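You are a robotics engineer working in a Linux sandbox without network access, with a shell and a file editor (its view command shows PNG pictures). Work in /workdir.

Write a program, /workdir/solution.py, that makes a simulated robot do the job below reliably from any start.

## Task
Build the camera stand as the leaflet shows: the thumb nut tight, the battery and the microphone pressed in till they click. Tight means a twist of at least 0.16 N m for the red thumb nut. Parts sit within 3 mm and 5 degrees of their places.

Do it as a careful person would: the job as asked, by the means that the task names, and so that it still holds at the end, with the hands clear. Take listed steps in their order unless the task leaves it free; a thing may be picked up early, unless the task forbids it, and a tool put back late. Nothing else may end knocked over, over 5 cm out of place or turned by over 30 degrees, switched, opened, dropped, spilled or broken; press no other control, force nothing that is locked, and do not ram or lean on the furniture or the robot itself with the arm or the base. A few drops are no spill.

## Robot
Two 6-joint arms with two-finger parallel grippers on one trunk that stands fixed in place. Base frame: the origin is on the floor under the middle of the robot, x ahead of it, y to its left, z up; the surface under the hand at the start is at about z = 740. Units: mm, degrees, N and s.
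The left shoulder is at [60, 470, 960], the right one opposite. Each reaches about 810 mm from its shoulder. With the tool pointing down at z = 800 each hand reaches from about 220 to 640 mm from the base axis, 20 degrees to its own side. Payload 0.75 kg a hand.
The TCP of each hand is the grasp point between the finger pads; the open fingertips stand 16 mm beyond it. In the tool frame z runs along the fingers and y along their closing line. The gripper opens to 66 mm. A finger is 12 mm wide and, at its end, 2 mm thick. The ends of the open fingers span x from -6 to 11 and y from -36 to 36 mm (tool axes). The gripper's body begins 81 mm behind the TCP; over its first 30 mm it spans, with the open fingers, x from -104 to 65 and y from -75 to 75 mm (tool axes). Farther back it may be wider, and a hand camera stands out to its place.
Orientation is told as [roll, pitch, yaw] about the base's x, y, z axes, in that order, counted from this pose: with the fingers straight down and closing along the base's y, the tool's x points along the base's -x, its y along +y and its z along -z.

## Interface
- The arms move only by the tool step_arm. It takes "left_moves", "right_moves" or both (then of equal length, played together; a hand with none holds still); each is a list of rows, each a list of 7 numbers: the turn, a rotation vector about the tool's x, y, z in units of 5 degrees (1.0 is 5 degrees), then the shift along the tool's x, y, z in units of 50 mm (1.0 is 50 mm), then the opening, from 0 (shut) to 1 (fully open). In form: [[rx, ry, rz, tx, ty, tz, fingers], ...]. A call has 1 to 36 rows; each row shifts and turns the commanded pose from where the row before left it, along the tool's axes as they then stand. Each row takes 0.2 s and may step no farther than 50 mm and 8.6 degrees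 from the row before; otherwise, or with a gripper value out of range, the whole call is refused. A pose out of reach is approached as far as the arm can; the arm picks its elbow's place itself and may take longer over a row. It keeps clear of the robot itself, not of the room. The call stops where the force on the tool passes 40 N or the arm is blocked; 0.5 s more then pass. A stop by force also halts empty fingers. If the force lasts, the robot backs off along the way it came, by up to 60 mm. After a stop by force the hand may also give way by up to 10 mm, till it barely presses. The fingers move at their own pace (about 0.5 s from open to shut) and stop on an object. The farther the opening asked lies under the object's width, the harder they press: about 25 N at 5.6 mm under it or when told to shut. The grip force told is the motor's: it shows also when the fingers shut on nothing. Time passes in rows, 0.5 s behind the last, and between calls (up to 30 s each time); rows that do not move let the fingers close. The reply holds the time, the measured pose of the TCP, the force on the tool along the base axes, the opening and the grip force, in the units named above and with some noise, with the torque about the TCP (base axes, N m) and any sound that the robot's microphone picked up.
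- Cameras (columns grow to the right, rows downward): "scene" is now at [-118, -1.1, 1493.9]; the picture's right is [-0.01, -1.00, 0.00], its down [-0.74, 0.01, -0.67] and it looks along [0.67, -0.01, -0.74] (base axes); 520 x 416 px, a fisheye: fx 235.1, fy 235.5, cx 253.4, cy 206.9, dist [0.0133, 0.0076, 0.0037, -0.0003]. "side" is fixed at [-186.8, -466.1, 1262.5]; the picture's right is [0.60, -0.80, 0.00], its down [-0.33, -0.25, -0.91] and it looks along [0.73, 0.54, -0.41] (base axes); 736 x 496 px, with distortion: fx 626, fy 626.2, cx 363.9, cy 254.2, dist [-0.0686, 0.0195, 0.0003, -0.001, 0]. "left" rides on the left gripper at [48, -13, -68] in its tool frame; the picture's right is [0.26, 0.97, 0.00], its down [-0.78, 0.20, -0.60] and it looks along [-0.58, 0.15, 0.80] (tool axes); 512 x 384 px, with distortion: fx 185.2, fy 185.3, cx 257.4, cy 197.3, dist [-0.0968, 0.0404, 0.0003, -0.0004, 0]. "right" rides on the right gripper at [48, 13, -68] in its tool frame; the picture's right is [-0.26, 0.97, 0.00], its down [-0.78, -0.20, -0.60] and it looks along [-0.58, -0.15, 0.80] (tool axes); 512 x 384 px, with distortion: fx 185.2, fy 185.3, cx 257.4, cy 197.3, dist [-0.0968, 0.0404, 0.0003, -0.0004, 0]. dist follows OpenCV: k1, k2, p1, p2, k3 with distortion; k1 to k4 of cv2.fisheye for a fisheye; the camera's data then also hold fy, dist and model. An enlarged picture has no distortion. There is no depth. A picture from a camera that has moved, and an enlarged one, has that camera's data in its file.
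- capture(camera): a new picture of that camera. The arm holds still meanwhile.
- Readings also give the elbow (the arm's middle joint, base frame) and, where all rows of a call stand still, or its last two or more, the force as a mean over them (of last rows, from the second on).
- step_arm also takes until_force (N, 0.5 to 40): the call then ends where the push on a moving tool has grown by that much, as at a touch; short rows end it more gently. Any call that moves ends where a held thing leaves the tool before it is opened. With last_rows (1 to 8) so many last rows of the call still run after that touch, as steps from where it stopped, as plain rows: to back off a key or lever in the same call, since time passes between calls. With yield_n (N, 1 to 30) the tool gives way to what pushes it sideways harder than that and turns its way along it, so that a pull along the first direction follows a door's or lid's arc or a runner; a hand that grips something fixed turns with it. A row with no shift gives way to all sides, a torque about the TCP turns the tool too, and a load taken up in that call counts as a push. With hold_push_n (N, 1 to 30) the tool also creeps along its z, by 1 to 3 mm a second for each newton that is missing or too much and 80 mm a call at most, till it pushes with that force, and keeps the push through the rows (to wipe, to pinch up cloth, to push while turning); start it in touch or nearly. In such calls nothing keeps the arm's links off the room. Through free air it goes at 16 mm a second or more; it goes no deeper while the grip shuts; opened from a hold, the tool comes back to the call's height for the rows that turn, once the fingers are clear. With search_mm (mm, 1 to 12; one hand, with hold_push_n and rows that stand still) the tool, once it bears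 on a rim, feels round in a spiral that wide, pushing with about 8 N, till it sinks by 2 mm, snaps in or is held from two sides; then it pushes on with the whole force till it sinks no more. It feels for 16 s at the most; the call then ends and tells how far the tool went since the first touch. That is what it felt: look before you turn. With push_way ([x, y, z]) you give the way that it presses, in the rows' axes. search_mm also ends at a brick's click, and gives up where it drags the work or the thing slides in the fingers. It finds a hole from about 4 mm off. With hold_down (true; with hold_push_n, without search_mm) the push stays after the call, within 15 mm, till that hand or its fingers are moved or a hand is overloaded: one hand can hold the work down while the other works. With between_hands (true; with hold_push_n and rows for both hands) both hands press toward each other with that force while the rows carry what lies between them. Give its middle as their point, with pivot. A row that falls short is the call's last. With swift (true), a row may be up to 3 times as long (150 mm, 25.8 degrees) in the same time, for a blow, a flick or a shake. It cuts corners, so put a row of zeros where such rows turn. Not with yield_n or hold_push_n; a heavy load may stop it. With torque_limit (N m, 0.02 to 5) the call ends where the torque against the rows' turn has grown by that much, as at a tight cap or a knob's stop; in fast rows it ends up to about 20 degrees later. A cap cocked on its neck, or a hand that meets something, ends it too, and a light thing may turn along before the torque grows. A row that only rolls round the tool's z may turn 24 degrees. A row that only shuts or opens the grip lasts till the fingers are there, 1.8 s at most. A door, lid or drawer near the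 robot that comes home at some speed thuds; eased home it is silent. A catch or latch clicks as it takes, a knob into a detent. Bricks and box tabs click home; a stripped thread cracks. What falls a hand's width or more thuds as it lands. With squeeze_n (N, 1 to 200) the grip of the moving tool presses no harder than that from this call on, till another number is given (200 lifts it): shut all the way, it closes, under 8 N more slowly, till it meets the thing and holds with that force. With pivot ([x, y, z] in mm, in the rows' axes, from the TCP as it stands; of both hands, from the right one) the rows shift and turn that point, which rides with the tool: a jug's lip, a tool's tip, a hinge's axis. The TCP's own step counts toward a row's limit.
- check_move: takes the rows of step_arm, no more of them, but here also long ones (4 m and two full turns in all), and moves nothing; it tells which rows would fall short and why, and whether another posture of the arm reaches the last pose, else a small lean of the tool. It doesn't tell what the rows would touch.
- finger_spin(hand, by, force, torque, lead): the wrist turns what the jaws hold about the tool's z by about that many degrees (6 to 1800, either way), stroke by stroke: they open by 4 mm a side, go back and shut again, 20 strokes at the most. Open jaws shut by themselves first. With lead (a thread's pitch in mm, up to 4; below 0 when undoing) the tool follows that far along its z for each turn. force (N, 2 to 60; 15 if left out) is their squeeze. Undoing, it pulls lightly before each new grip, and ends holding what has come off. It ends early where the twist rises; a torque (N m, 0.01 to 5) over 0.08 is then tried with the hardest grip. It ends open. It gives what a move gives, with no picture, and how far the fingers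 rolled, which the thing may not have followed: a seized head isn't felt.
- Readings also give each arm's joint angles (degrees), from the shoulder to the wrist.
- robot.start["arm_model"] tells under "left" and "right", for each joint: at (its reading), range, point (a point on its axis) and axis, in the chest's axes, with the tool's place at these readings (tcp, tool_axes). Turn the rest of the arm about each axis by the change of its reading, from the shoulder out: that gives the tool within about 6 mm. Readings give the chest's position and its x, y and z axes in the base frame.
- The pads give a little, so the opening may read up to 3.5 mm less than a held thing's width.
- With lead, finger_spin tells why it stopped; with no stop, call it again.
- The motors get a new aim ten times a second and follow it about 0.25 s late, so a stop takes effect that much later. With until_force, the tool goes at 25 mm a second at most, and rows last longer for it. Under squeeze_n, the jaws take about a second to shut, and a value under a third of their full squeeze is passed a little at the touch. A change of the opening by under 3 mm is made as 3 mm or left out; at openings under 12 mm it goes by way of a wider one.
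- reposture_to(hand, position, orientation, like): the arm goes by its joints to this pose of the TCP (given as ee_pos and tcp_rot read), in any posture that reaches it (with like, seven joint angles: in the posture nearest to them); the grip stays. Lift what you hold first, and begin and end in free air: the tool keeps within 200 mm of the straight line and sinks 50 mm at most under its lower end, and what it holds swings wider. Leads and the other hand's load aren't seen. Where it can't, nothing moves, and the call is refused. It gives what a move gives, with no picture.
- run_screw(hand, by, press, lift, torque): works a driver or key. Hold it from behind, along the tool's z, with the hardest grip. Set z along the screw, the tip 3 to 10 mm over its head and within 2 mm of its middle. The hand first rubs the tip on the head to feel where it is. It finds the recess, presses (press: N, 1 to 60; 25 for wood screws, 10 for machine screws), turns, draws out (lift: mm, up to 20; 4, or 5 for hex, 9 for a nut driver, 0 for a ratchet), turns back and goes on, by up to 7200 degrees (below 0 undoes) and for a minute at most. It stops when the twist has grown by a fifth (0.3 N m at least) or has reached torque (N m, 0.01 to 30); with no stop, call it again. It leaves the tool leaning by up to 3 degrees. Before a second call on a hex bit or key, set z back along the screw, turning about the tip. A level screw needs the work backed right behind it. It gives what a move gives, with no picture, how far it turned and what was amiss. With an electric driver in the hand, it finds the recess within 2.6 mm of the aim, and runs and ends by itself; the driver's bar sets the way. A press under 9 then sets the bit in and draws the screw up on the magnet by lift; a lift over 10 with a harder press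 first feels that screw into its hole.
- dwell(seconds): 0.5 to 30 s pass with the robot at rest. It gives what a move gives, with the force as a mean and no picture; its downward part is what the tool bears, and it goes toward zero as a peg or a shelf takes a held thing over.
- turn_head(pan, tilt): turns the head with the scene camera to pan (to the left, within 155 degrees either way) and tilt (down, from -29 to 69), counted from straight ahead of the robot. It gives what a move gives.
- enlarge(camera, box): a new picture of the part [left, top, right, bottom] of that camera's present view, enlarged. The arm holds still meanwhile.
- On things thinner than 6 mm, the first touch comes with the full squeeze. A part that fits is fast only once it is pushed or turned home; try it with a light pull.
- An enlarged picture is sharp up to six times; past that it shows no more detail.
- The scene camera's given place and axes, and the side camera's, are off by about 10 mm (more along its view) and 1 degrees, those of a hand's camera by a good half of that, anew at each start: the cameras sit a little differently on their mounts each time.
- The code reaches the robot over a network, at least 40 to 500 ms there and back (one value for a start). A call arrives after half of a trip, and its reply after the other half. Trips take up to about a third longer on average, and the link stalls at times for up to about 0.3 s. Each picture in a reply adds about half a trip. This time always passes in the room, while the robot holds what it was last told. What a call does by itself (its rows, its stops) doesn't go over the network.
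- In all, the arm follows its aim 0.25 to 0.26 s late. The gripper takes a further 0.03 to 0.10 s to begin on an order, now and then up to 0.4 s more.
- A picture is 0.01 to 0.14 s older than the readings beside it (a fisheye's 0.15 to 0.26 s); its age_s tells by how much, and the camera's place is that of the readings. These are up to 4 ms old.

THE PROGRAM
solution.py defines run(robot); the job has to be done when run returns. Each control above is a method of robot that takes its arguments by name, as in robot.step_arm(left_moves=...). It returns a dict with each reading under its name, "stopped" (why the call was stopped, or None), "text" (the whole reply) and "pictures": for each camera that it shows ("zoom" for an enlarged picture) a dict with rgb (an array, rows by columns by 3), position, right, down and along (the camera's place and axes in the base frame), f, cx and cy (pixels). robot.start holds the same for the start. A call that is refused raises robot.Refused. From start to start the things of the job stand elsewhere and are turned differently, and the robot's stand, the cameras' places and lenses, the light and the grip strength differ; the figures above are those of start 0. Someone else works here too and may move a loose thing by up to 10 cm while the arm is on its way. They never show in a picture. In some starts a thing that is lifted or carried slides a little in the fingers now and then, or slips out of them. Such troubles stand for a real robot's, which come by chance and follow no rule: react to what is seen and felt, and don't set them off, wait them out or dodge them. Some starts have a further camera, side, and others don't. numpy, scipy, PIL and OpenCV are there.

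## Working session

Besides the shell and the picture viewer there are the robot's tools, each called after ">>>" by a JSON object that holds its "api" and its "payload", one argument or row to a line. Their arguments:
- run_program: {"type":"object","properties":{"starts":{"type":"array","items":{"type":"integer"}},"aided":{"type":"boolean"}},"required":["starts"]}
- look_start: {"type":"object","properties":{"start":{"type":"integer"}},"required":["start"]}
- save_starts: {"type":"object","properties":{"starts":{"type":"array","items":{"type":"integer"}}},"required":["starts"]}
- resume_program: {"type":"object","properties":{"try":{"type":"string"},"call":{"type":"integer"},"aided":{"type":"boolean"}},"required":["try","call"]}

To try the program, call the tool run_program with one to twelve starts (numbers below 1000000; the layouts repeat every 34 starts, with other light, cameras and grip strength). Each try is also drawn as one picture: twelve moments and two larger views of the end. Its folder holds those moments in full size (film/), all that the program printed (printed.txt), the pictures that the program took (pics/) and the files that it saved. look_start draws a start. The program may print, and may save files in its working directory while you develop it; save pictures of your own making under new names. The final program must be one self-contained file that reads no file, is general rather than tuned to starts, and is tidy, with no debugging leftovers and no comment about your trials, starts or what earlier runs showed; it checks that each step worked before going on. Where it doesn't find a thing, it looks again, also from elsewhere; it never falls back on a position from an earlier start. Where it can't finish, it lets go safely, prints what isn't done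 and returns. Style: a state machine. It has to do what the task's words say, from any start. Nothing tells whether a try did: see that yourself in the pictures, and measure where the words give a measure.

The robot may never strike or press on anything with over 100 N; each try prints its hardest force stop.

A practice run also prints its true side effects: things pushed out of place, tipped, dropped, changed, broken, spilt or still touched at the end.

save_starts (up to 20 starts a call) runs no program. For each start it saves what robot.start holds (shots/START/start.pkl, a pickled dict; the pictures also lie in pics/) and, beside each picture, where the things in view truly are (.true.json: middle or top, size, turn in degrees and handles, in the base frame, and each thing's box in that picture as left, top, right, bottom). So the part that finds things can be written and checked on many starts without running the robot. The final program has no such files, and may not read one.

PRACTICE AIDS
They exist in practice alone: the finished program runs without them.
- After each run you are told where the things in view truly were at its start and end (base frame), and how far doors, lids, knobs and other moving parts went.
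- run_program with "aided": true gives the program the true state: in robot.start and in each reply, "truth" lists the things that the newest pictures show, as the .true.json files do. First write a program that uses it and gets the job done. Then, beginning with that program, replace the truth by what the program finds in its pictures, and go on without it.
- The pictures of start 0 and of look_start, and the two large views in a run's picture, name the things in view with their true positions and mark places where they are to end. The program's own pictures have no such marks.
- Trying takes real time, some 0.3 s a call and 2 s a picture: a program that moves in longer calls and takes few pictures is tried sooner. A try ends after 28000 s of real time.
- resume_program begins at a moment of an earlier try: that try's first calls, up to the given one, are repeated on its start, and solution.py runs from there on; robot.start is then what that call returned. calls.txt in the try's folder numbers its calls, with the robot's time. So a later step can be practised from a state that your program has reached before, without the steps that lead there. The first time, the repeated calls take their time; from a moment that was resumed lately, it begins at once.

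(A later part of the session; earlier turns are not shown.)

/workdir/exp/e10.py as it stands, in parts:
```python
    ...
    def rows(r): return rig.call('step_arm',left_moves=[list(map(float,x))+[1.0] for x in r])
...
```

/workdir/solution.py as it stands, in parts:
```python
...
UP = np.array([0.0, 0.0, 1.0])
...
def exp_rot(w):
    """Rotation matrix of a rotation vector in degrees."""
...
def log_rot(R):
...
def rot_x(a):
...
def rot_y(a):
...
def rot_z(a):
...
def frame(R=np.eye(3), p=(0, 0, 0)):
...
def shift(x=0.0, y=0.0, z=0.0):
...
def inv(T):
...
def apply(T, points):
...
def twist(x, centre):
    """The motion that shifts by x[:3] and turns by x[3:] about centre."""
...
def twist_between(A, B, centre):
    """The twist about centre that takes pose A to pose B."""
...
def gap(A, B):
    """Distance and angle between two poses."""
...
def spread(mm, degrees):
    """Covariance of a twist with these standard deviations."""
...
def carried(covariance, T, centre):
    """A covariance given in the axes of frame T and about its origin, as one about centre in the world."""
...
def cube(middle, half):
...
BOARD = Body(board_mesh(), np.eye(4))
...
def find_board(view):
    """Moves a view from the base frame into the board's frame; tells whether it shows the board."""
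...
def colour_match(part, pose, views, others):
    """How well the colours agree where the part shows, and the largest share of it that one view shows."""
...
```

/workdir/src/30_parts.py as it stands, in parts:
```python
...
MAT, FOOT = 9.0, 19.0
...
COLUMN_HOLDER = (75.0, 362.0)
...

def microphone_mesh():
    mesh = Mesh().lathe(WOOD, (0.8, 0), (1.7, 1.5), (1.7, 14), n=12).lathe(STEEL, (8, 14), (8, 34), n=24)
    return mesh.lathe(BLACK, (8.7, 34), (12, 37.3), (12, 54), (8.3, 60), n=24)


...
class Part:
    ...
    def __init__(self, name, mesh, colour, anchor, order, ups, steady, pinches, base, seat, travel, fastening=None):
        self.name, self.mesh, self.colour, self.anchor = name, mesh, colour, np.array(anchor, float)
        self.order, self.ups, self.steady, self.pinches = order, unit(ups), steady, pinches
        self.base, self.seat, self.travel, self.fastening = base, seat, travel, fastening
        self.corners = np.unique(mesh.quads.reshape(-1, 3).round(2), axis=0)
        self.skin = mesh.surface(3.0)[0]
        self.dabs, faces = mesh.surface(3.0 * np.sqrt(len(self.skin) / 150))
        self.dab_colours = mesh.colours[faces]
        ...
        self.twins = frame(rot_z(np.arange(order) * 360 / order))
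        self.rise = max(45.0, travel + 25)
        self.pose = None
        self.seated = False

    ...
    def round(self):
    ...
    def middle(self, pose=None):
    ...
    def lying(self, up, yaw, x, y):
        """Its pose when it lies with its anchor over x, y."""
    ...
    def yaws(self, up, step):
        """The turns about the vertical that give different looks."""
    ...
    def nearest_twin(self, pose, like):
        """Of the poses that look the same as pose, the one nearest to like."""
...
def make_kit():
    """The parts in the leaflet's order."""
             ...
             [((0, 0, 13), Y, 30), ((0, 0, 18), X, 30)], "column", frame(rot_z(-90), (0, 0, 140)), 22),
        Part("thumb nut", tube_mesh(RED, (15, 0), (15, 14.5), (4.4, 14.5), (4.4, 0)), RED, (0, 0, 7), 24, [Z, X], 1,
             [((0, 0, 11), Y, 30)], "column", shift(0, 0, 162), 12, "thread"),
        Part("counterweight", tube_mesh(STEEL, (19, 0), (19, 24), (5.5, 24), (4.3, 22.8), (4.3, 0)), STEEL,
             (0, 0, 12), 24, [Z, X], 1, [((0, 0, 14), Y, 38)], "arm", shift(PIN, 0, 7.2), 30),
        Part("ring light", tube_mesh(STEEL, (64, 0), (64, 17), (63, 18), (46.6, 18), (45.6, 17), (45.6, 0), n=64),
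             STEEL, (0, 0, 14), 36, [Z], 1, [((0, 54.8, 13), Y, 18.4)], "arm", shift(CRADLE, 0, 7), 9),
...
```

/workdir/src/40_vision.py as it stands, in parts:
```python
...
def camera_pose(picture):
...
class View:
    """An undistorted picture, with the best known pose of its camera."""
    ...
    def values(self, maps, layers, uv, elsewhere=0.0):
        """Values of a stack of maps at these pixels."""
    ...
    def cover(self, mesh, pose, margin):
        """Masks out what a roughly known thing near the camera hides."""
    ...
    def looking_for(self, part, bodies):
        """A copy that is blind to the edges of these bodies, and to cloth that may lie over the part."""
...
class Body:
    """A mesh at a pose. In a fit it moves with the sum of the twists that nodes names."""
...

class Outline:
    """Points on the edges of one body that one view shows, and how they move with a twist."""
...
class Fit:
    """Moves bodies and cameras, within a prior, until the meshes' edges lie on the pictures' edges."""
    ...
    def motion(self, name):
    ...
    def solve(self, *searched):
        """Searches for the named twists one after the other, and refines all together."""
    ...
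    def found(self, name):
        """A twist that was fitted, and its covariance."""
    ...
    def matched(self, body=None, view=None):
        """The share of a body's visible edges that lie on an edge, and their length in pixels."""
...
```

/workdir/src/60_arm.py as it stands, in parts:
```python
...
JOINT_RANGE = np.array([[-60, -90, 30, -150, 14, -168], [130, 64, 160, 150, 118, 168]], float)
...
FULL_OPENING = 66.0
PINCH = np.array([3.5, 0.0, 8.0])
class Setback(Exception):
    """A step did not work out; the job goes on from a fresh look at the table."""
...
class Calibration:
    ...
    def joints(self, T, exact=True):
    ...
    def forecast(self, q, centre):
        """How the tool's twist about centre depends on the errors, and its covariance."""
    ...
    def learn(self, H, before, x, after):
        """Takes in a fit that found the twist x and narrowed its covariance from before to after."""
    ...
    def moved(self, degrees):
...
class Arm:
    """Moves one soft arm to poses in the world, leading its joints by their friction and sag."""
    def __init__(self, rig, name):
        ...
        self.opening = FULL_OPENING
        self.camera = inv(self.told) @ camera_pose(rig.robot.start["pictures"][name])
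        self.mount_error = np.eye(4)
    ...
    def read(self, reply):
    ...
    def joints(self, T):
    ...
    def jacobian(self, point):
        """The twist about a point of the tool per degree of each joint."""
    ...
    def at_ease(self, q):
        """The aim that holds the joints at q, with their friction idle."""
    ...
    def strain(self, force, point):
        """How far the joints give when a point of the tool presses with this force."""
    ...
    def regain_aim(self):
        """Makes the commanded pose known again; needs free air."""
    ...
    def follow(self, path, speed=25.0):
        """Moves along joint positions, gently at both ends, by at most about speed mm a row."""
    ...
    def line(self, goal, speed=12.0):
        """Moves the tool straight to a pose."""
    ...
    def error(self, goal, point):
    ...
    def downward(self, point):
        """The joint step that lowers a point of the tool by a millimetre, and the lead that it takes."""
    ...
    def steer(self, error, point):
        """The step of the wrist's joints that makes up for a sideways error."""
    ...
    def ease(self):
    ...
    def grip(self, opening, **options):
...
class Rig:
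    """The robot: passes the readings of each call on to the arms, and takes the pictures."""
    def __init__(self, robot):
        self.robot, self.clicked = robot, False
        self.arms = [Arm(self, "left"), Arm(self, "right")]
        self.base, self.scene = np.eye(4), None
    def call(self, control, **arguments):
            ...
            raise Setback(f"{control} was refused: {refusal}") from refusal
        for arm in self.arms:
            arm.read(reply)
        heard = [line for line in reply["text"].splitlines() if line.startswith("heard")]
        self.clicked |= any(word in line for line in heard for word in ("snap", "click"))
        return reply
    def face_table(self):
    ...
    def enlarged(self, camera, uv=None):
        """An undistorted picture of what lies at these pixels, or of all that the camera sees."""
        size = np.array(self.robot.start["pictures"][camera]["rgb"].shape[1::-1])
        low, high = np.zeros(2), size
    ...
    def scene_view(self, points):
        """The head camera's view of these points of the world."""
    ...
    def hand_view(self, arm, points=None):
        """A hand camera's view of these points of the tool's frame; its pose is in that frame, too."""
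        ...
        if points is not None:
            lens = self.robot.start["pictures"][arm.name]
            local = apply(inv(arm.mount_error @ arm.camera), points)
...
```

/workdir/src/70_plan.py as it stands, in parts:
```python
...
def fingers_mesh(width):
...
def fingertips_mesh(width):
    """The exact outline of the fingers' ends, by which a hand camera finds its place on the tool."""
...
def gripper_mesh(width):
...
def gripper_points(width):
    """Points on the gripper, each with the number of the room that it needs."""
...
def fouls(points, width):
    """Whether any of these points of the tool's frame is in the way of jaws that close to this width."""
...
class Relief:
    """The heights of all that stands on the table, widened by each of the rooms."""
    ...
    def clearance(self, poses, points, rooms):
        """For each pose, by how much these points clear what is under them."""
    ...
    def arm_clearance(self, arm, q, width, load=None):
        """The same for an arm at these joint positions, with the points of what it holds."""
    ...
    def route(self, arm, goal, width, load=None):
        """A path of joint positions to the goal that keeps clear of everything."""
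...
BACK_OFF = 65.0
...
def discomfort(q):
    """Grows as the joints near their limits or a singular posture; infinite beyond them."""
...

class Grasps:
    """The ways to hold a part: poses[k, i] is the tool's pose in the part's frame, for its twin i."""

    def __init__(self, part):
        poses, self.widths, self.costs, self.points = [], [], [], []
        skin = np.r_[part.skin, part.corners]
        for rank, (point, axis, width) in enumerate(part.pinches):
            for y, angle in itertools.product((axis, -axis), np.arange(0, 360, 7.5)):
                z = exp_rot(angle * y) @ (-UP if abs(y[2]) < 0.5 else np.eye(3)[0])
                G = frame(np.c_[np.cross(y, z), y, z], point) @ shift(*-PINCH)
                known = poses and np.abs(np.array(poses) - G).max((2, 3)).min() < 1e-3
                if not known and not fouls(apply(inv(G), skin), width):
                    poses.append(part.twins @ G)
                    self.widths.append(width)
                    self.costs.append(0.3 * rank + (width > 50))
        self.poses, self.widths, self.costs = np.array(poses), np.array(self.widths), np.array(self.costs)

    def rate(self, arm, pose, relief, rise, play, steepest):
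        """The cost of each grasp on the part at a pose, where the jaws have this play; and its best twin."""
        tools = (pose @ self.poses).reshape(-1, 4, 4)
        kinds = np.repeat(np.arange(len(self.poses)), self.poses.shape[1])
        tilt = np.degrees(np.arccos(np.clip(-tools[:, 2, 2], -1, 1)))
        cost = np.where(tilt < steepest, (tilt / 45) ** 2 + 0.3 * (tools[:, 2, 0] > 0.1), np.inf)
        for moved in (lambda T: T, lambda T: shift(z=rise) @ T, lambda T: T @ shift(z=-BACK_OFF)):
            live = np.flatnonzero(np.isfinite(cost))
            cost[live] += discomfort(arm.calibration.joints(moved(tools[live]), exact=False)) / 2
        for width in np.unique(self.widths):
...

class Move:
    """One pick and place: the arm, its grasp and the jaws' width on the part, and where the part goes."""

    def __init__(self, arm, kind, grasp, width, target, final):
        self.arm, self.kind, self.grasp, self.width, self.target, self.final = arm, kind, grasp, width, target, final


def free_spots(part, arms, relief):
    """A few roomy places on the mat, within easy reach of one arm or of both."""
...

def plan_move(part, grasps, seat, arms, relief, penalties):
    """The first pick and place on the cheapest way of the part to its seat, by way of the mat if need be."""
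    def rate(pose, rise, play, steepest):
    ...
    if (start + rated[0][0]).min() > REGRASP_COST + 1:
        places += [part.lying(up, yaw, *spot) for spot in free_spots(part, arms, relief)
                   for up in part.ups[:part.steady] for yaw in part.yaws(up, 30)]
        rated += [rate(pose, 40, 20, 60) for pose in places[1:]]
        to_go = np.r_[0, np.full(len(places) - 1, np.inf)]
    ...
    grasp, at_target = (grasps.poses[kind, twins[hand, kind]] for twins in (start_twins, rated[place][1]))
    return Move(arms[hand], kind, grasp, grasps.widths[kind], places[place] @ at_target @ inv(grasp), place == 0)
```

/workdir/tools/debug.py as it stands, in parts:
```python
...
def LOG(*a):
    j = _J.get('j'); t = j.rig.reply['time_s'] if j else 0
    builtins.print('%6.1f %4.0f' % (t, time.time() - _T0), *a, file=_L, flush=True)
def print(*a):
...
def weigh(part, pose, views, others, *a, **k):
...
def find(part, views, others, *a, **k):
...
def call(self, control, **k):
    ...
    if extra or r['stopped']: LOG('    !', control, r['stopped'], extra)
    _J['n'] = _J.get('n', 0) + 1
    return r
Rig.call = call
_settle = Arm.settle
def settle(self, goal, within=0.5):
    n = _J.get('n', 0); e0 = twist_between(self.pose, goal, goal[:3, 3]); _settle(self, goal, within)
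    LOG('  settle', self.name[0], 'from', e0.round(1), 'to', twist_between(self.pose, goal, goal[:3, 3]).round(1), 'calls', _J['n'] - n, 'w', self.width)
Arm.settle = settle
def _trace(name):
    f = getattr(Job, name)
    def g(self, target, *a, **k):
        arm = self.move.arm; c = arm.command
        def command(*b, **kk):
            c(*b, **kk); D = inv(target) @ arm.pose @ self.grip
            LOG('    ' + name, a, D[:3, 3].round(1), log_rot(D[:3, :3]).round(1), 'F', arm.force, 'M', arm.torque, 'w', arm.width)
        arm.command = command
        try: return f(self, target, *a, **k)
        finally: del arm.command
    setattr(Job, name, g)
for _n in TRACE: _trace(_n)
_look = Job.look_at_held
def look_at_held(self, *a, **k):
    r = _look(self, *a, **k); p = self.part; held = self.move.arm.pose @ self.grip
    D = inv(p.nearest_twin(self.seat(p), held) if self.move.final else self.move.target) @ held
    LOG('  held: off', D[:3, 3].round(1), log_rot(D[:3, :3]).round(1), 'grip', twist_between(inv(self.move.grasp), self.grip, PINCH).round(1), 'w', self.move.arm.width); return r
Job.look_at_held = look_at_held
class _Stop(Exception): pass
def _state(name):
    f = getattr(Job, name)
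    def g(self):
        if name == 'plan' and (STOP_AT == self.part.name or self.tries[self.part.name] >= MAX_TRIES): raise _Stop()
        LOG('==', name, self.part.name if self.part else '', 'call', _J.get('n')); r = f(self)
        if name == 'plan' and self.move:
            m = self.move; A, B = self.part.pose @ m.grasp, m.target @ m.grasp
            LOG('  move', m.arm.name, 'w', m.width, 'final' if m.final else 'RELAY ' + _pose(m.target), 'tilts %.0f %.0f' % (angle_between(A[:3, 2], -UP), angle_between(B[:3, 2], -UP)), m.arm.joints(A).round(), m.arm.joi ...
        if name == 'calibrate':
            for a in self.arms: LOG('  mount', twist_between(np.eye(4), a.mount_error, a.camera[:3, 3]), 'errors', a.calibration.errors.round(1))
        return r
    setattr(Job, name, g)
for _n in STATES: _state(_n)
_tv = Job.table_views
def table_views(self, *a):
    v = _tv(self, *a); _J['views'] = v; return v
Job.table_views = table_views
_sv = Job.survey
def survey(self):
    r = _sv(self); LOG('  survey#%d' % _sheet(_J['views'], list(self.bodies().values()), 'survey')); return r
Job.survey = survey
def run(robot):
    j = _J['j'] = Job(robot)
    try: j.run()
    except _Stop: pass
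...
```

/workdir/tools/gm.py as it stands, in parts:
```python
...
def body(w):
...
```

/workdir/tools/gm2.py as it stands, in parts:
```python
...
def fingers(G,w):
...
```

```bash
cd /workdir && python3 - <<'E'
s=open('src/70_plan.py').read()
a=s.index('class Grasps:'); b=s.index('    def rate(self, arm')
s=s[:a]+'''class Grasps:
    """Ways to hold a part: poses[k, i] is the tool's pose in the part's frame, for its twin i."""

    def __init__(self, poses, widths, costs):
        self.poses, self.widths, self.costs = np.array(poses), np.array(widths), np.array(costs)

    @classmethod
    def of(cls, part):
        poses, widths, costs = [], [], []
        skin = np.r_[part.skin, part.corners]
        for rank, (point, axis, width) in enumerate(part.pinches):
            for y, angle in itertools.product((axis, -axis), np.arange(0, 360, 7.5)):
                z = exp_rot(angle * y) @ (-UP if abs(y[2]) < 0.5 else np.eye(3)[0])
                G = frame(np.c_[np.cross(y, z), y, z], point) @ shift(*-PINCH)
                known = poses and np.abs(np.array(poses) - G).max((2, 3)).min() < 1e-3
                if not known and not fouls(apply(inv(G), skin), width):
                    poses.append(part.twins @ G)
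                    widths.append(width)
                    costs.append(0.3 * rank + (width > 50))
        return cls(poses, widths, costs)

    def like(self, grasp):
        """Which of these grasps resemble that one."""
        return np.sum(self.poses[..., :3, :3] * grasp[:3, :3], (2, 3)).max(1) > 1 + 2 * np.cos(np.radians(20))

'''+s[b:]
a=s.index('class Move:'); b=s.index('def free_spots')
s=s[:a]+'''class Move:
    """One pick and place: the arm, its grasp and the jaws' width on the part, and where the part goes."""

    def __init__(self, arm, grasp, width, target, final):
        self.arm, self.grasp, self.width, self.target, self.final = arm, grasp, width, target, final


'''+s[b:]
s=s.replace('''def plan_move(''','''def resting_places(part, arms, relief):
    return [part.lying(up, yaw, *spot) for spot in free_spots(part, arms, relief)
            for up in part.ups[:part.steady] for yaw in part.yaws(up, 30)]


def plan_move(''')
s=s.replace('''        places += [part.lying(up, yaw, *spot) for spot in free_spots(part, arms, relief)
                   for up in part.ups[:part.steady] for yaw in part.yaws(up, 30)]
''','''        places += resting_places(part, arms, relief)
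''')
s=s.replace("return Move(arms[hand], kind, grasp,","return Move(arms[hand], grasp,")
s=s.rstrip('\n')+'''


def plan_lay(part, grasp, width, arm, relief):
    """The easiest way to put a held part down on the mat."""
    grasps = Grasps([part.twins @ grasp], [width], [0])
    places = resting_places(part, [arm, arm], relief)
    rated = [grasps.rate(arm, place, relief, 40, 20, 85) for place in places]
    if not any(np.isfinite(cost[0]) for cost, _ in rated):
        raise Setback(f"there is no room to put the {part.name} down")
    best = np.argmin([cost[0] for cost, _ in rated])
    return Move(arm, grasp, width, places[best] @ part.twins[rated[best][1][0]], False)


def longest_stroke(arm, seat, grasp, width, relief, rise):
    """How far, at the most, this grasp can turn a nut clockwise; and the nut's pose where that stroke begins."""
    poses = seat @ frame(rot_z(np.arange(720, 0, -5)))
    free = relief.clearance(poses @ grasp, *gripper_points(round(width + 16))) > 0
    for height in (rise, 0):
        q = arm.calibration.joints(shift(z=height) @ poses @ grasp, exact=False)
        free &= discomfort(q) < 1.3
    free[1:] &= np.abs(np.diff(q, axis=0)).max(1) < 15
    edges = np.flatnonzero(np.diff(np.r_[0, free, 0])).reshape(-1, 2)
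    if not len(edges):
        return 0.0, seat
    first, last = edges[np.argmax(edges[:, 1] - edges[:, 0])]
    return 5.0 * (last - first - 1), poses[first]


'''
open('src/70_plan.py','w').write(s)
E
cat > src/80_job.py <<'E'
# ---------------------------------------------------------------- the job

PARKED = np.array([-45.0, -26, 115, 0, 88, 0])
TRIES, SETBACKS = 12, 60
CERTAIN = 0.42
EASIEST_FIRST = "column", "ring light", "arm", "camera", "battery", "thumb nut", "microphone", "counterweight"
HOVER = 3.5
# Where, beside the measured seat, a part is tried again when it does not go in.
HOPS = [(0, 0)] * 3 + [r * rot_z(a)[:2, 0] for r, n in ((1.4, 4), (2.6, 7)) for a in np.arange(n) * 360 / n]
# Places that a hand looks at when the head camera does not find a part.
LOOKOUTS = [(40, -450), (40, 450), (130, 330), (130, -330), (130, 120), (130, -120), (-130, -400), (-130, 400),
            (-150, -130), (-150, 130), (-20, -250), (-20, 250)]


class Job:
    """The state machine. Each state is a method that does one step and names the next."""

    def __init__(self, robot):
        self.rig = Rig(robot)
        self.arms = self.rig.arms
        self.kit = {part.name: part for part in make_kit()}
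        self.grasps = {name: Grasps.of(part) for name, part in self.kit.items()}
        self.penalties = {name: np.zeros((2, len(grasps.poses))) for name, grasps in self.grasps.items()}
        self.barred = {name: [] for name in self.kit}
        self.tries = dict.fromkeys(self.kit, 0)
        self.part = self.move = self.grip = None
        self.setbacks = 0

    def run(self):
        state = self.start
        while state:
            try:
                state = state()
            except Setback as setback:
                print(f"Setback: {setback}.")
                self.setbacks += 1
                state = self.recover if self.setbacks < SETBACKS else None
        for part in self.kit.values():
            if not part.seated:
                print(f"Not done: the {part.name} is not fitted.")

    # ------------------------------------------------------------ what is where

    def chain(self, name):
        """The names of the parts that carry this one, from the foot up, and its own."""
        return self.chain(self.kit[name].base) + (name,) if name else ()

    def seat(self, part, bodies=None):
        """A part's pose in the finished stand: as built so far, or as these bodies were seen."""
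        if not part.base:
            return part.seat
        base = self.kit[part.base]
        return (bodies[base] if bodies else base).pose @ part.seat

    def placed(self, *but):
        return [part for part in self.kit.values() if part.pose is not None and part not in but]

    def relief(self, *but):
        return Relief(self.placed(*but))

    def bodies(self, *but):
        """The board and the parts; in a fit, those of the stand move within their play."""
        bodies = {part: Body(part.mesh, part.pose, self.chain(part.name) if part.seated else (), part.seated)
                  for part in self.placed(*but)}
        return {None: BOARD, **bodies}

    def play(self, centre):
        return {part.name: carried(spread(0.3, 0.7), part.pose, centre) for part in self.placed() if part.seated}

    def hand_views(self, arm, points):
        """The whole picture of a hand's camera and one of these points enlarged, without the fingers."""
        views = [self.rig.hand_view(arm), self.rig.hand_view(arm, apply(inv(arm.pose), points))]
        for view in views:
            view.cover(fingers_mesh(arm.width), np.eye(4), view.f / 70)
            view.pose = arm.pose @ view.pose
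        return views

    def views_at_stand(self, arm, pose):
        """What the hand's camera and the head's show of the part at a pose, and of what it goes on."""
        focus = np.r_[apply(pose, self.part.corners), cube(pose[:3, 3] - 10 * UP, 22)]
        scene = self.rig.scene_view(np.r_[focus, cube(pose[:3, 3], 45)])
        scene.cover(gripper_mesh(arm.width), arm.pose, scene.f / 300)
        return self.hand_views(arm, focus) + [scene]

    def locate(self, arm, views, bodies, centre, priors=None, searched=()):
        """Fits the bodies to the views, and corrects the arm's calibration by what is fixed among them."""
        H, doubt = arm.calibration.forecast(arm.q, centre)
        priors = {"hand": doubt, "scene": spread(0.5, 0.1), **self.play(centre), **(priors or {})}
        fit = Fit(views, list(bodies.values()), priors, centre).solve("hand", *searched)
        if fit.matched(BOARD)[0] > 0.3 or fit.matched()[0] > 0.4:
            arm.calibration.learn(H, doubt, *fit.found("hand"))
        return fit

    def look_at_held(self):
        """Measures how the part sits in the jaws; gives the pose that it is to take."""
        arm, part, final = self.move.arm, self.part, self.move.final
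        pose = arm.pose @ self.grip
        views = self.views_at_stand(arm, pose) if final else self.hand_views(arm, apply(pose, part.corners))
        slid = twist_between(inv(self.move.grasp), self.grip, PINCH) * [1, 0, 1, 0, 1, 0]
        guess, best = twist(slid, PINCH) @ inv(self.move.grasp), (0.0, None, None)
        for mm, degrees in ((2.5, 4), (7, 15)):
            bodies = self.bodies(part)
            held = bodies[part] = Body(part.mesh, arm.pose @ guess, ("hand", "grip"))
            doubt = spread((mm, 0.6, mm), (part.sway, degrees, 0.6))
            priors = {"grip": carried(doubt, arm.pose @ shift(*PINCH), pose[:3, 3])}
            fit = self.locate(arm, views, bodies, pose[:3, 3], priors, ("grip",) + self.chain(part.base) * final)
            if fit.matched(held)[0] > best[0]:
                best = fit.matched(held)[0], inv(arm.pose) @ held.pose, self.seat(part, bodies)
            if best[0] > 0.5:
                break
        if best[0] < 0.25:
            raise Setback(f"the {part.name} is not seen in the jaws")
        self.grip = best[1]
        return part.nearest_twin(best[2], self.move.target) if final else self.move.target

    def look_closely(self, arm, doubt):
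        """Measures the part with a hand's camera; tells whether it is about where it was taken to be."""
        part, bodies = self.part, self.bodies(self.part)
        views = self.hand_views(arm, cube(part.middle(), min(part.radius, 70) + 10))
        self.locate(arm, views, bodies, part.middle())
        others = scenery(bodies)
        views = [view.looking_for(part, others) for view in views]
        score, pose = weigh(part, part.pose, views, others, doubt)
        if score > 0.3:
            part.pose = part.nearest_twin(pose, part.pose)
        return score > 0.3 or colour_match(part, part.pose, views, others)[1] < 0.3

    # ------------------------------------------------------------ ways of moving

    def travel(self, arm, goal, relief):
        """Takes an arm, with what it holds, to these joint positions."""
        load = None if self.grip is None else apply(self.grip, np.r_[self.part.dabs, self.part.corners[::3]])
        arm.regain_aim()
        arm.follow(relief.route(arm, goal, arm.width, load))

    def park(self, arm):
        if not arm.parked:
            self.travel(arm, PARKED, self.relief())
            arm.parked = True

    def holding(self):
        return self.grip is not None and self.move.width - 5 < self.move.arm.width < self.move.width + 2.5

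    def check_hold(self):
        if not self.holding():
            raise Setback(f"the jaws do not hold the {self.part.name}")

    def let_go(self, arm, play=10.0):
        """Opens the jaws and draws them back."""
        arm.ease()
        arm.grip(max(arm.width, self.move.width) + play)
        self.grip = None
        arm.line(arm.pose @ shift(z=-BACK_OFF))

    def height(self, target):
        """How far the held part is above a pose."""
        return (inv(target) @ self.move.arm.pose @ self.grip)[2, 3]

    def tool_for(self, target, height):
        return target @ shift(z=height) @ inv(self.grip)

    def bring(self, target, height, slack=1.0):
        """Brings the held part to a height above a pose."""
        self.move.arm.move(self.tool_for(target, height), self.grip[:3, 3], slack)

    def lower(self, target, touch):
        """Lowers the held part till it is held up; till the first touch it is steered toward the target."""
        arm, tip = self.move.arm, self.grip[:3, 3]
        aim, height, lag = arm.rest, self.height(target), 0.0
        while lag < 6 and height > -3:
            down, lead = arm.downward(tip)
            pace = 1.5 if abs(height - touch) < 5 else 2.5
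            aim = aim + pace * down
            if height > touch + 0.7:
                aim += 0.6 * arm.steer(arm.error(self.tool_for(target, height), tip), tip)
            arm.command([aim + lead] * 2)
            height, before = self.height(target), height
            lag = max(0.0, lag + pace - 0.2 - (before - height))
        return height

    def wiggle(self, target, force):
        """Rocks and twists the held part a little while pressing on it."""
        arm, tip = self.move.arm, self.grip[:3, 3]
        down, lead = arm.downward(tip)
        turn = np.linalg.pinv(arm.jacobian(tip), rcond=1e-3)
        now = arm.error(self.tool_for(target, 0), tip) * [0, 0, 0, 1, 1, 1]
        aim = arm.at_ease(arm.q) + turn @ now + 2 * down + lead + arm.strain(-force * UP, tip)
        rocks = [(np.cos(a), np.sin(a), 1.7 * np.sin(a / 2)) for a in np.arange(1, 13) * np.pi / 3]
        arm.command([aim + turn[:, 3:] @ rock * 1.5 for rock in rocks] + [aim] * 2)
        return self.height(target)

    # ------------------------------------------------------------ states: getting to know the table

    def start(self):
        """Clears the head camera's view and finds the board."""
        for arm in self.arms:
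            arm.regain_aim()
            arm.follow(np.linspace(arm.q, PARKED, 30), speed=35)
            arm.parked = True
        self.rig.face_table()
        for half in (160, 200, 130):
            picture = self.rig.enlarged("scene", np.array([[260 - half, 208], [260 + half, 208]]))
            view = View(picture, camera_pose(picture))
            if find_board(view):
                self.rig.base = view.pose @ inv(camera_pose(picture))
                self.table_views(spread(4, 0.4))
                for arm in self.arms:
                    arm.calibration.base = self.rig.base
                self.kit["column"].pose = shift(*COLUMN_HOLDER, MAT)
                return self.calibrate
        print("The board was not found.")
        return None

    def table_views(self, doubt):
        """Three enlarged views that cover the table; they also correct the head camera's pose."""
        views = [self.rig.scene_view(cube((10, y, 15), (250, 190, 15))) for y in (330, 0, -330)]
        priors = {"scene": doubt, **self.play(np.zeros(3))}
        bodies = self.bodies()
        fit = Fit(views, list(bodies.values()), priors, np.zeros(3), count=600).solve("scene")
        self.rig.base = fit.motion("scene") @ self.rig.base
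        return views, bodies

    def calibrate(self):
        """Each hand looks at its fingertips and at the board from a few poses."""
        relief = self.relief()
        for arm in self.arms:
            arm.opening = 44.0
            shoulder = apply(self.rig.base, arm.linkage.shoulder)
            looks, tips = [], []
            for x, y, tilt, roll in ((-60, 230, 10, 0), (-50, 130, 30, 50), (-40, 130, 30, -50)):
                spot = np.array([x, -y * arm.side, 170.0])
                way = np.degrees(np.arctan2(*(spot - shoulder)[1::-1]))
                R = rot_z(way) @ rot_y(-tilt) @ np.diag([-1.0, 1, -1]) @ rot_z(roll)
                self.travel(arm, np.clip(arm.joints(frame(R, spot)), *JOINT_RANGE), relief)
                looks.append((arm.q, self.rig.hand_view(arm)))
                tips.append(self.rig.hand_view(arm, cube((3, 0, 2), (20, 45, 20))))
            fit = Fit(tips, [Body(fingertips_mesh(arm.width), np.eye(4))], {"hand": spread(4.5, 0.4)},
                      arm.camera[:3, 3]).solve("hand").solve("hand")
            arm.mount_error = fit.motion("hand")
            for q, view in looks:
                view.pose = arm.mount_error @ view.pose
                view.cover(fingers_mesh(arm.width), np.eye(4), 3)
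                view.pose = arm.calibration.pose(q) @ view.pose
                H, doubt = arm.calibration.forecast(q, view.pose[:3, 3])
                fit = Fit([view], [BOARD], {"hand": doubt}, view.pose[:3, 3], count=700).solve("hand").solve("hand")
                if fit.matched()[0] > 0.35:
                    arm.calibration.learn(H, doubt, *fit.found("hand"))
                arm.calibration.moved(60)
            self.park(arm)
        return self.survey

    def survey(self):
        """With both hands out of the way, checks what is built and finds what is not."""
        for arm in self.arms:
            self.park(arm)
        views, bodies = self.table_views(spread(0.5, 0.1))
        for part in (self.kit[name] for name in EASIEST_FIRST):
            others = scenery({**self.bodies(part), **{p: bodies[p] for p in self.placed(part) if p.seated}})
            seen = [view.looking_for(part, others) for view in views]
            score = 0.0
            if part.pose is not None:
                pose = bodies[part].pose
                score = weigh(part, pose, seen, others, spread(2, 3))[0]
                if score > CERTAIN - 0.05 or colour_match(part, pose, seen, others)[1] < 0.5:
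                    continue
            better, pose = find(part, seen, others, barred=self.barred[part.name])
            if not part.seated:
                part.pose = pose if better > CERTAIN else None
            elif better > max(CERTAIN + 0.1, score + 0.25) and np.linalg.norm(part.middle(pose) - part.middle()) > 8:
                print(f"The {part.name} has come off.")
                part.pose = pose
                for other in self.kit.values():
                    other.seated &= part.name not in self.chain(other.name)
        self.part = next((part for part in self.kit.values() if not part.seated), None)
        if self.part is None or self.tries[self.part.name] >= TRIES:
            return None
        self.tries[self.part.name] += 1
        return self.search if self.part.pose is None else self.plan

    def search(self):
        """Looks for the next part with the hands' cameras, from other sides than the head does."""
        part, relief = self.part, self.relief()
        for turn, (x, y) in itertools.product((0, 50, -50), LOOKOUTS):
            arm = self.arms[0 if y > 0 else 1]
            q = lookout(arm, np.array([x, y, 15.0]), turn, relief)
            if q is None:
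                continue
            self.park(self.arms[1 if y > 0 else 0])
            arm.opening = FULL_OPENING
            self.travel(arm, q, relief)
            views, bodies = self.hand_views(arm, cube((x, y, 15), (90, 90, 15))), self.bodies(part)
            self.locate(arm, views, bodies, np.array([x, y, 15.0]))
            others = scenery(bodies)
            score, pose = find(part, [views[1].looking_for(part, others)], others, barred=self.barred[part.name])
            if score > CERTAIN:
                part.pose = pose
                return self.plan
        self.barred[part.name].clear()
        self.tries[part.name] += TRIES // 2
        raise Setback(f"the {part.name} is not to be seen")

    # ------------------------------------------------------------ states: moving a part

    def plan(self):
        part, relief = self.part, self.relief(self.part)
        move = self.move = plan_move(part, self.grasps[part.name], self.seat(part), self.arms, relief,
                                     self.penalties[part.name])
        if move.final and part.fastening == "thread":
            move.target = longest_stroke(move.arm, move.target, move.grasp, move.width, relief, part.travel + 25)[1]
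        for arm in self.arms:
            if arm is not move.arm:
                self.park(arm)
        return self.reach

    def reach(self):
        """Goes to just before the part, and closes in on it by looking from close by."""
        arm, part, planned = self.move.arm, self.part, self.part.pose
        arm.opening = min(self.move.width + 20, FULL_OPENING)
        self.travel(arm, arm.joints(part.pose @ self.move.grasp @ shift(z=-BACK_OFF)), self.relief())
        for back, doubt in ((25, spread(5, 6)), (0, spread(1.5, 2))):
            if not self.look_closely(arm, doubt):
                self.barred[part.name].append(part.middle())
                part.pose = None
                raise Setback(f"the {part.name} is not where it was")
            distance, angle = gap(planned @ self.move.grasp, part.pose @ self.move.grasp)
            if distance > 20 or angle > 15:
                raise Setback(f"the {part.name} lies otherwise than it seemed")
            arm.move(part.pose @ self.move.grasp @ shift(z=-back), slack=4 if back else 1.5)
        return self.grasp

    def grasp(self):
        arm, part = self.move.arm, self.part
        arm.grip(0)
        self.grip, part.pose = inv(self.move.grasp), None
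        self.barred[part.name].clear()
        self.check_hold()
        arm.line(shift(z=part.rise) @ arm.pose)
        self.check_hold()
        return self.carry

    def carry(self):
        arm, part = self.move.arm, self.part
        above = part.travel + 25 if self.move.final else 40
        self.travel(arm, arm.joints(self.tool_for(self.move.target, above)), self.relief())
        self.check_hold()
        self.move.target = self.look_at_held()
        tool = self.tool_for(self.move.target, 0)
        if self.relief().clearance(tool[None], *gripper_points(round(arm.width)))[0] < -3 \
                or discomfort(arm.joints(tool)) > 1e3 and discomfort(arm.joints(self.move.target @ self.move.grasp)) < 1:
            raise Setback(f"the {part.name} has slid too far in the jaws")
        return self.fit if self.move.final else self.lay

    def lay(self):
        """Sets the part down on the mat, to take it anew."""
        target = self.move.target
        self.bring(target, 5, slack=3)
        self.lower(target, 0)
        self.part.pose = target
        self.let_go(self.move.arm, 20)
        return self.survey

    def fit(self):
        """Lines the part up over its seat and lowers it in; where it stands on the rim it hops aside."""
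        part = self.part
        self.bring(self.move.target, part.travel + 14, slack=3)
        self.rig.clicked = False
        for number, hop in enumerate(HOPS):
            self.bring(shift(*hop) @ self.move.target, part.travel + HOVER, slack=2)
            self.check_hold()
            if number < 3 or number % 4 == 3:
                self.move.target = self.look_at_held()
            target = shift(*hop) @ self.move.target
            self.bring(target, part.travel + HOVER - 0.5)
            height = self.lower(target, part.travel)
            if height > 1:
                height = self.wiggle(target, 2)
            if height < part.travel - part.entry:
                self.move.target = target
                return {"click": self.press, "thread": self.screw}.get(part.fastening, self.sink)
        raise Setback(f"the {part.name} does not go in")

    def sink(self):
        """Works a part that has entered its seat all the way down."""
        target = self.move.target
        for force in (3, 4, 6, 8):
            if self.height(target) > 1.5 and self.lower(target, np.inf) > 1.5:
                self.wiggle(target, force)
        return self.release

    def press(self):
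        """Presses ever harder till the part clicks."""
        arm, tip = self.move.arm, self.grip[:3, 3]
        down, lead = arm.downward(tip)
        aim = arm.at_ease(arm.q) + 3 * down + lead
        for force in range(4, 42, 3):
            arm.command([aim + arm.strain(-force * UP, tip)] * 3)
            if self.rig.clicked:
                arm.command([arm.rest] * 2)
                return self.release
            if np.linalg.norm(arm.force) > 35 or self.height(self.move.target) < -6:
                break
        arm.ease()
        raise Setback(f"the {self.part.name} does not click")

    def screw(self):
        return self.release

    def release(self):
        """Lets go of the part and checks that it is in its place."""
        arm, part = self.move.arm, self.part
        left_at = arm.pose @ self.grip
        part.pose = left_at
        self.let_go(arm)
        views, bodies = self.views_at_stand(arm, self.move.target), self.bodies(part)
        bodies[part] = Body(part.mesh, self.move.target, fitted=False)
        self.locate(arm, views, bodies, self.move.target[:3, 3], searched=self.chain(part.base))
        seat = part.nearest_twin(self.seat(part, bodies), self.move.target)
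        del bodies[part]
        score, part.pose = max((weigh(part, pose, views, scenery(bodies), spread(1.5, 1.5)) for pose in (seat, left_at)),
                               key=lambda result: result[0])
        distance, angle = gap(seat @ shift(*part.anchor), part.nearest_twin(part.pose, seat) @ shift(*part.anchor))
        if score < 0.25 or distance > 3 or angle > 4:
            raise Setback(f"the {part.name} does not sit right")
        part.pose, part.seated = part.nearest_twin(self.seat(part), seat), True
        return self.survey

    def recover(self):
        """Puts down what is held, or draws the empty hand back, and starts afresh."""
        move, self.move.failed = self.move, getattr(self.move, "failed", 0) + 1
        arm, part = move.arm, self.part
        self.penalties[part.name][self.arms.index(arm)] += 0.7 * self.grasps[part.name].like(move.grasp)
        if self.holding() and move.failed < 3:
            arm.ease()
            arm.line(shift(z=part.rise) @ arm.pose)
            self.move = plan_lay(part, inv(self.grip), move.width, arm, self.relief())
            self.move.failed = move.failed
            return self.carry
        if self.holding():
            self.lower(shift(z=-400) @ arm.pose @ self.grip, np.inf)
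        if not arm.parked and move.failed < 5:
            self.let_go(arm, 20)
        return self.survey


def run(robot):
    Job(robot).run()
E
python3 - <<'E'
s=open('/workdir/src/30_parts.py').read()
s=s.replace('''        self.pose = None
''','''        self.entry = 1.5 if fastening == "thread" else 4.0
        self.sway = 2.0 if name == "ring light" else 0.6
        self.pose = None
''')
open('/workdir/src/30_parts.py','w').write(s)
s=open('/workdir/src/40_vision.py').read()
s=s.replace('''class Outline:''','''def scenery(bodies):
    """The bodies of a dict as things that only hide others."""
    return [Body(body.mesh, body.pose, fitted=False) for body in bodies.values()]


class Outline:''')
open('/workdir/src/40_vision.py','w').write(s)
s=open('/workdir/src/70_plan.py').read()
s=s.replace('''def longest_stroke(''','''def lookout(arm, spot, turn, relief):
    """Joint positions from which a hand's camera looks at a spot from the board's middle, or from so far aside."""
    heading = np.degrees(np.arctan2(spot[1], spot[0] + 60)) + turn
    poses = np.array([frame(rot_z(heading + aside) @ rot_y(180 - slant), spot) @ shift(z=-distance) @ frame(rot_z(roll))
                      @ frame(rot_x(-12)) @ inv(arm.camera) for aside, slant, distance, roll in itertools.product(
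                          (0, -20, 20), (55, 45, 30), (230, 280), np.arange(0, 360, 20))])
    q = arm.joints(poses)
    cost = discomfort(q) + np.arange(len(q)) // 18 * 0.15 + 2 * (1 + poses[:, 2, 2])
    cost[relief.arm_clearance(arm, q, FULL_OPENING) < 25] = np.inf
    return q[np.argmin(cost)] if np.isfinite(cost.min()) else None


def longest_stroke(''')
s=s.replace('''self.target, self.final = arm, grasp, width, target, final
''','''self.target, self.final = arm, grasp, width, target, final
        self.failures = 0
''')
open('/workdir/src/70_plan.py','w').write(s)
s=open('/workdir/src/80_job.py').read()
s=s.replace('''        move, self.move.failed = self.move, getattr(self.move, "failed", 0) + 1
        arm, part = move.arm, self.part
''','''        move, part = self.move, self.part
        if move is None:
            return self.survey
        arm = move.arm
        move.failures += 1
''').replace("move.failed","move.failures")
s=s.replace('''        for arm in self.arms:
            self.park(arm)
        views, bodies = self.table_views(spread(0.5, 0.1))''','''        for arm in self.arms:
            self.park(arm)
        self.move = None
        views, bodies = self.table_views(spread(0.5, 0.1))''')
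open('/workdir/src/80_job.py','w').write(s)
E
python3 - <<'E'
s=open('/workdir/tools/debug.py').read()
s=s.replace("t = j.rig.reply['time_s'] if j else 0","t = _J.get('t', 0)")
s=s.replace("    _J['n'] = _J.get('n', 0) + 1\n","    _J['n'] = _J.get('n', 0) + 1; _J['t'] = r['time_s']\n")
a=s.index("_settle = Arm.settle"); b=s.index("def _trace")
s=s[:a]+'''_settle = Arm.settle
def settle(self, goal, point=PINCH, slack=1.0):
    n = _J.get('n', 0); e0 = self.error(goal, point); _settle(self, goal, point, slack)
    if slack < 2 or _J['n'] - n > 4: LOG('  settle', self.name[0], 'from', e0.round(1), 'to', self.error(goal, point).round(1), 'calls', _J['n'] - n)
Arm.settle = settle
'''+s[b:]
a=s.index("def _trace"); b=s.index("for _n in TRACE")
s=s[:a]+'''def _trace(name):
    f = getattr(Job, name)
    def g(self, *a, **k):
        arm = self.move.arm; c = arm.command; rows = []
        target = a[0] if a and np.shape(a[0]) == (4, 4) else self.move.target
        def command(*b, **kk):
            c(*b, **kk)
            if self.grip is not None:
                D = inv(target) @ arm.pose @ self.grip; rows.append((target[:3, :3] @ D[:3, 3], target[:3, :3] @ log_rot(D[:3, :3]), arm.force, arm.torque, arm.width))
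        arm.command = command
        try: return f(self, *a, **k)
        finally:
            del arm.command
            if rows:
                LOG('    ' + name, 'z', ' '.join('%.1f' % r[0][2] for r in rows), '| Fz', ' '.join('%.0f' % r[2][2] for r in rows[-9:]))
                r = rows[-1]; LOG('      end', r[0].round(1), r[1].round(1), 'F', r[2], 'M', r[3], 'w', r[4])
    setattr(Job, name, g)
'''+s[b:]
s=s.replace('''    D = inv(p.nearest_twin(self.seat(p), held) if self.move.final else self.move.target) @ held
    LOG('  held: off', D[:3, 3].round(1), log_rot(D[:3, :3]).round(1),''','''    LOG('  held: off', twist_between(r, held, r[:3, 3]).round(1), 'target moved', twist_between(self.move.target, r, r[:3, 3]).round(1),''')
s=s.replace("self.tries[self.part.name] >= MAX_TRIES","self.tries[self.part.name] > MAX_TRIES")
s=s.replace("v = _tv(self, *a); _J['views'] = v; return v","v = _tv(self, *a); _J['views'] = v[0]; return v")
s=s.replace("LOG('==', name,","_save(self, name); LOG('==', name,")
s=s.replace("class _Stop(Exception): pass",'''class _Stop(Exception): pass
def _save(j, name):
    if name in ('plan', 'fit', 'screw', 'press', 'search'):
        os.makedirs('s', exist_ok=True)
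        st = dict(state=name, part=j.part.name, kit={n: (p.pose, p.seated) for n, p in j.kit.items()}, grip=j.grip, base=j.rig.base, scene={k: v for k, v in j.rig.scene.items() if k != 'rgb'},
                  move=j.move and (j.arms.index(j.move.arm), j.move.grasp, j.move.width, j.move.target, j.move.final), lens=j.rig.lens,
                  arms=[{k: v for k, v in a.__dict__.items() if k not in ('rig', 'linkage', 'calibration', 'command')} for a in j.arms], cal=[(a.calibration.base, a.calibration.errors, a.calibration.doubt) for a in j.arms])
        pickle.dump(st, open('s/%04d_%s_%s.pkl' % (_J['all'], name, j.part.name[:4]), 'wb'))
class _Count:
    def __init__(self, robot): self.r = robot; _J['all'] = 0
    def __getattr__(self, n):
        v = getattr(self.r, n)
        if n in ('start', 'Refused'): return v
        def g(*a, **k): _J['all'] += 1; return v(*a, **k)
        return g
def _resume(robot):
    import base64
    st = pickle.loads(base64.b64decode(RESUME))
    robot.r.start = dict(robot.r.start); robot.r.start['pictures'] = st['lens']
    j = _J['j'] = Job(robot); j.rig.base, j.rig.scene, j.grip, j.part = st['base'], st['scene'], st['grip'], j.kit[st['part']]
    for n, (pose, seated) in st['kit'].items(): j.kit[n].pose, j.kit[n].seated = pose, seated
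    for a, d, c in zip(j.arms, st['arms'], st['cal']): a.__dict__.update(d); a.calibration.base, a.calibration.errors, a.calibration.doubt = c
    if st['move']: j.move = Move(j.arms[st['move'][0]], *st['move'][1:])
    j.start = getattr(j, st['state']); return j''')
s=s.replace("    j = _J['j'] = Job(robot)\n    try: j.run()","    robot = _Count(robot); j = _J['j'] = _resume(robot) if RESUME else Job(robot)\n    try: j.run()")
open('/workdir/tools/debug.py','w').write(s)
s=open('/workdir/src/60_arm.py').read()
s=s.replace('''        self.robot, self.clicked = robot, False
''','''        self.robot, self.lens, self.clicked = robot, robot.start["pictures"], False
''')
s=s.replace('rig.robot.start["pictures"][name]','rig.lens[name]').replace('self.robot.start["pictures"][camera]','self.lens[camera]').replace('self.robot.start["pictures"][arm.name]','self.lens[arm.name]')
open('/workdir/src/60_arm.py','w').write(s)
s=open('/workdir/tools/debug.py').read()
s=s.replace("lens=j.rig.lens,","lens={n: {**p, 'rgb': p['rgb'][:, :, :0]} for n, p in j.rig.lens.items()},")
open('/workdir/tools/debug.py','w').write(s)
E
cat > tools/debug_cfg.py <<'E'
TRACE = ('lower', 'wiggle', 'press')
STATES = ('start', 'calibrate', 'survey', 'search', 'plan', 'reach', 'grasp', 'carry', 'lay', 'fit', 'sink', 'press', 'screw', 'release', 'recover')
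E
cat > build.sh <<'E'
#!/bin/bash
# usage: build.sh -> final;   build.sh dev [STOP_AT] [MAX_TRIES] [state.pkl to resume from] [extra.py] -> with the development wrapper
cd /workdir
cat src/*.py > solution.py
if [ "$1" = dev ]; then
cat $5 /dev/null >> solution.py
cat >> solution.py <<X
STOP_AT = "$2"; MAX_TRIES = ${3:-99}; RESUME = "$( [ -n "$4" ] && base64 -w0 $4)"
$(cat tools/debug_cfg.py)
X
cat tools/debug.py >> solution.py
fi
python3 -c "exec(open('solution.py').read())" && rm -f log.txt && wc -l solution.py
E
./build.sh dev "thumb nut" 2
```

```text
2105 solution.py
```

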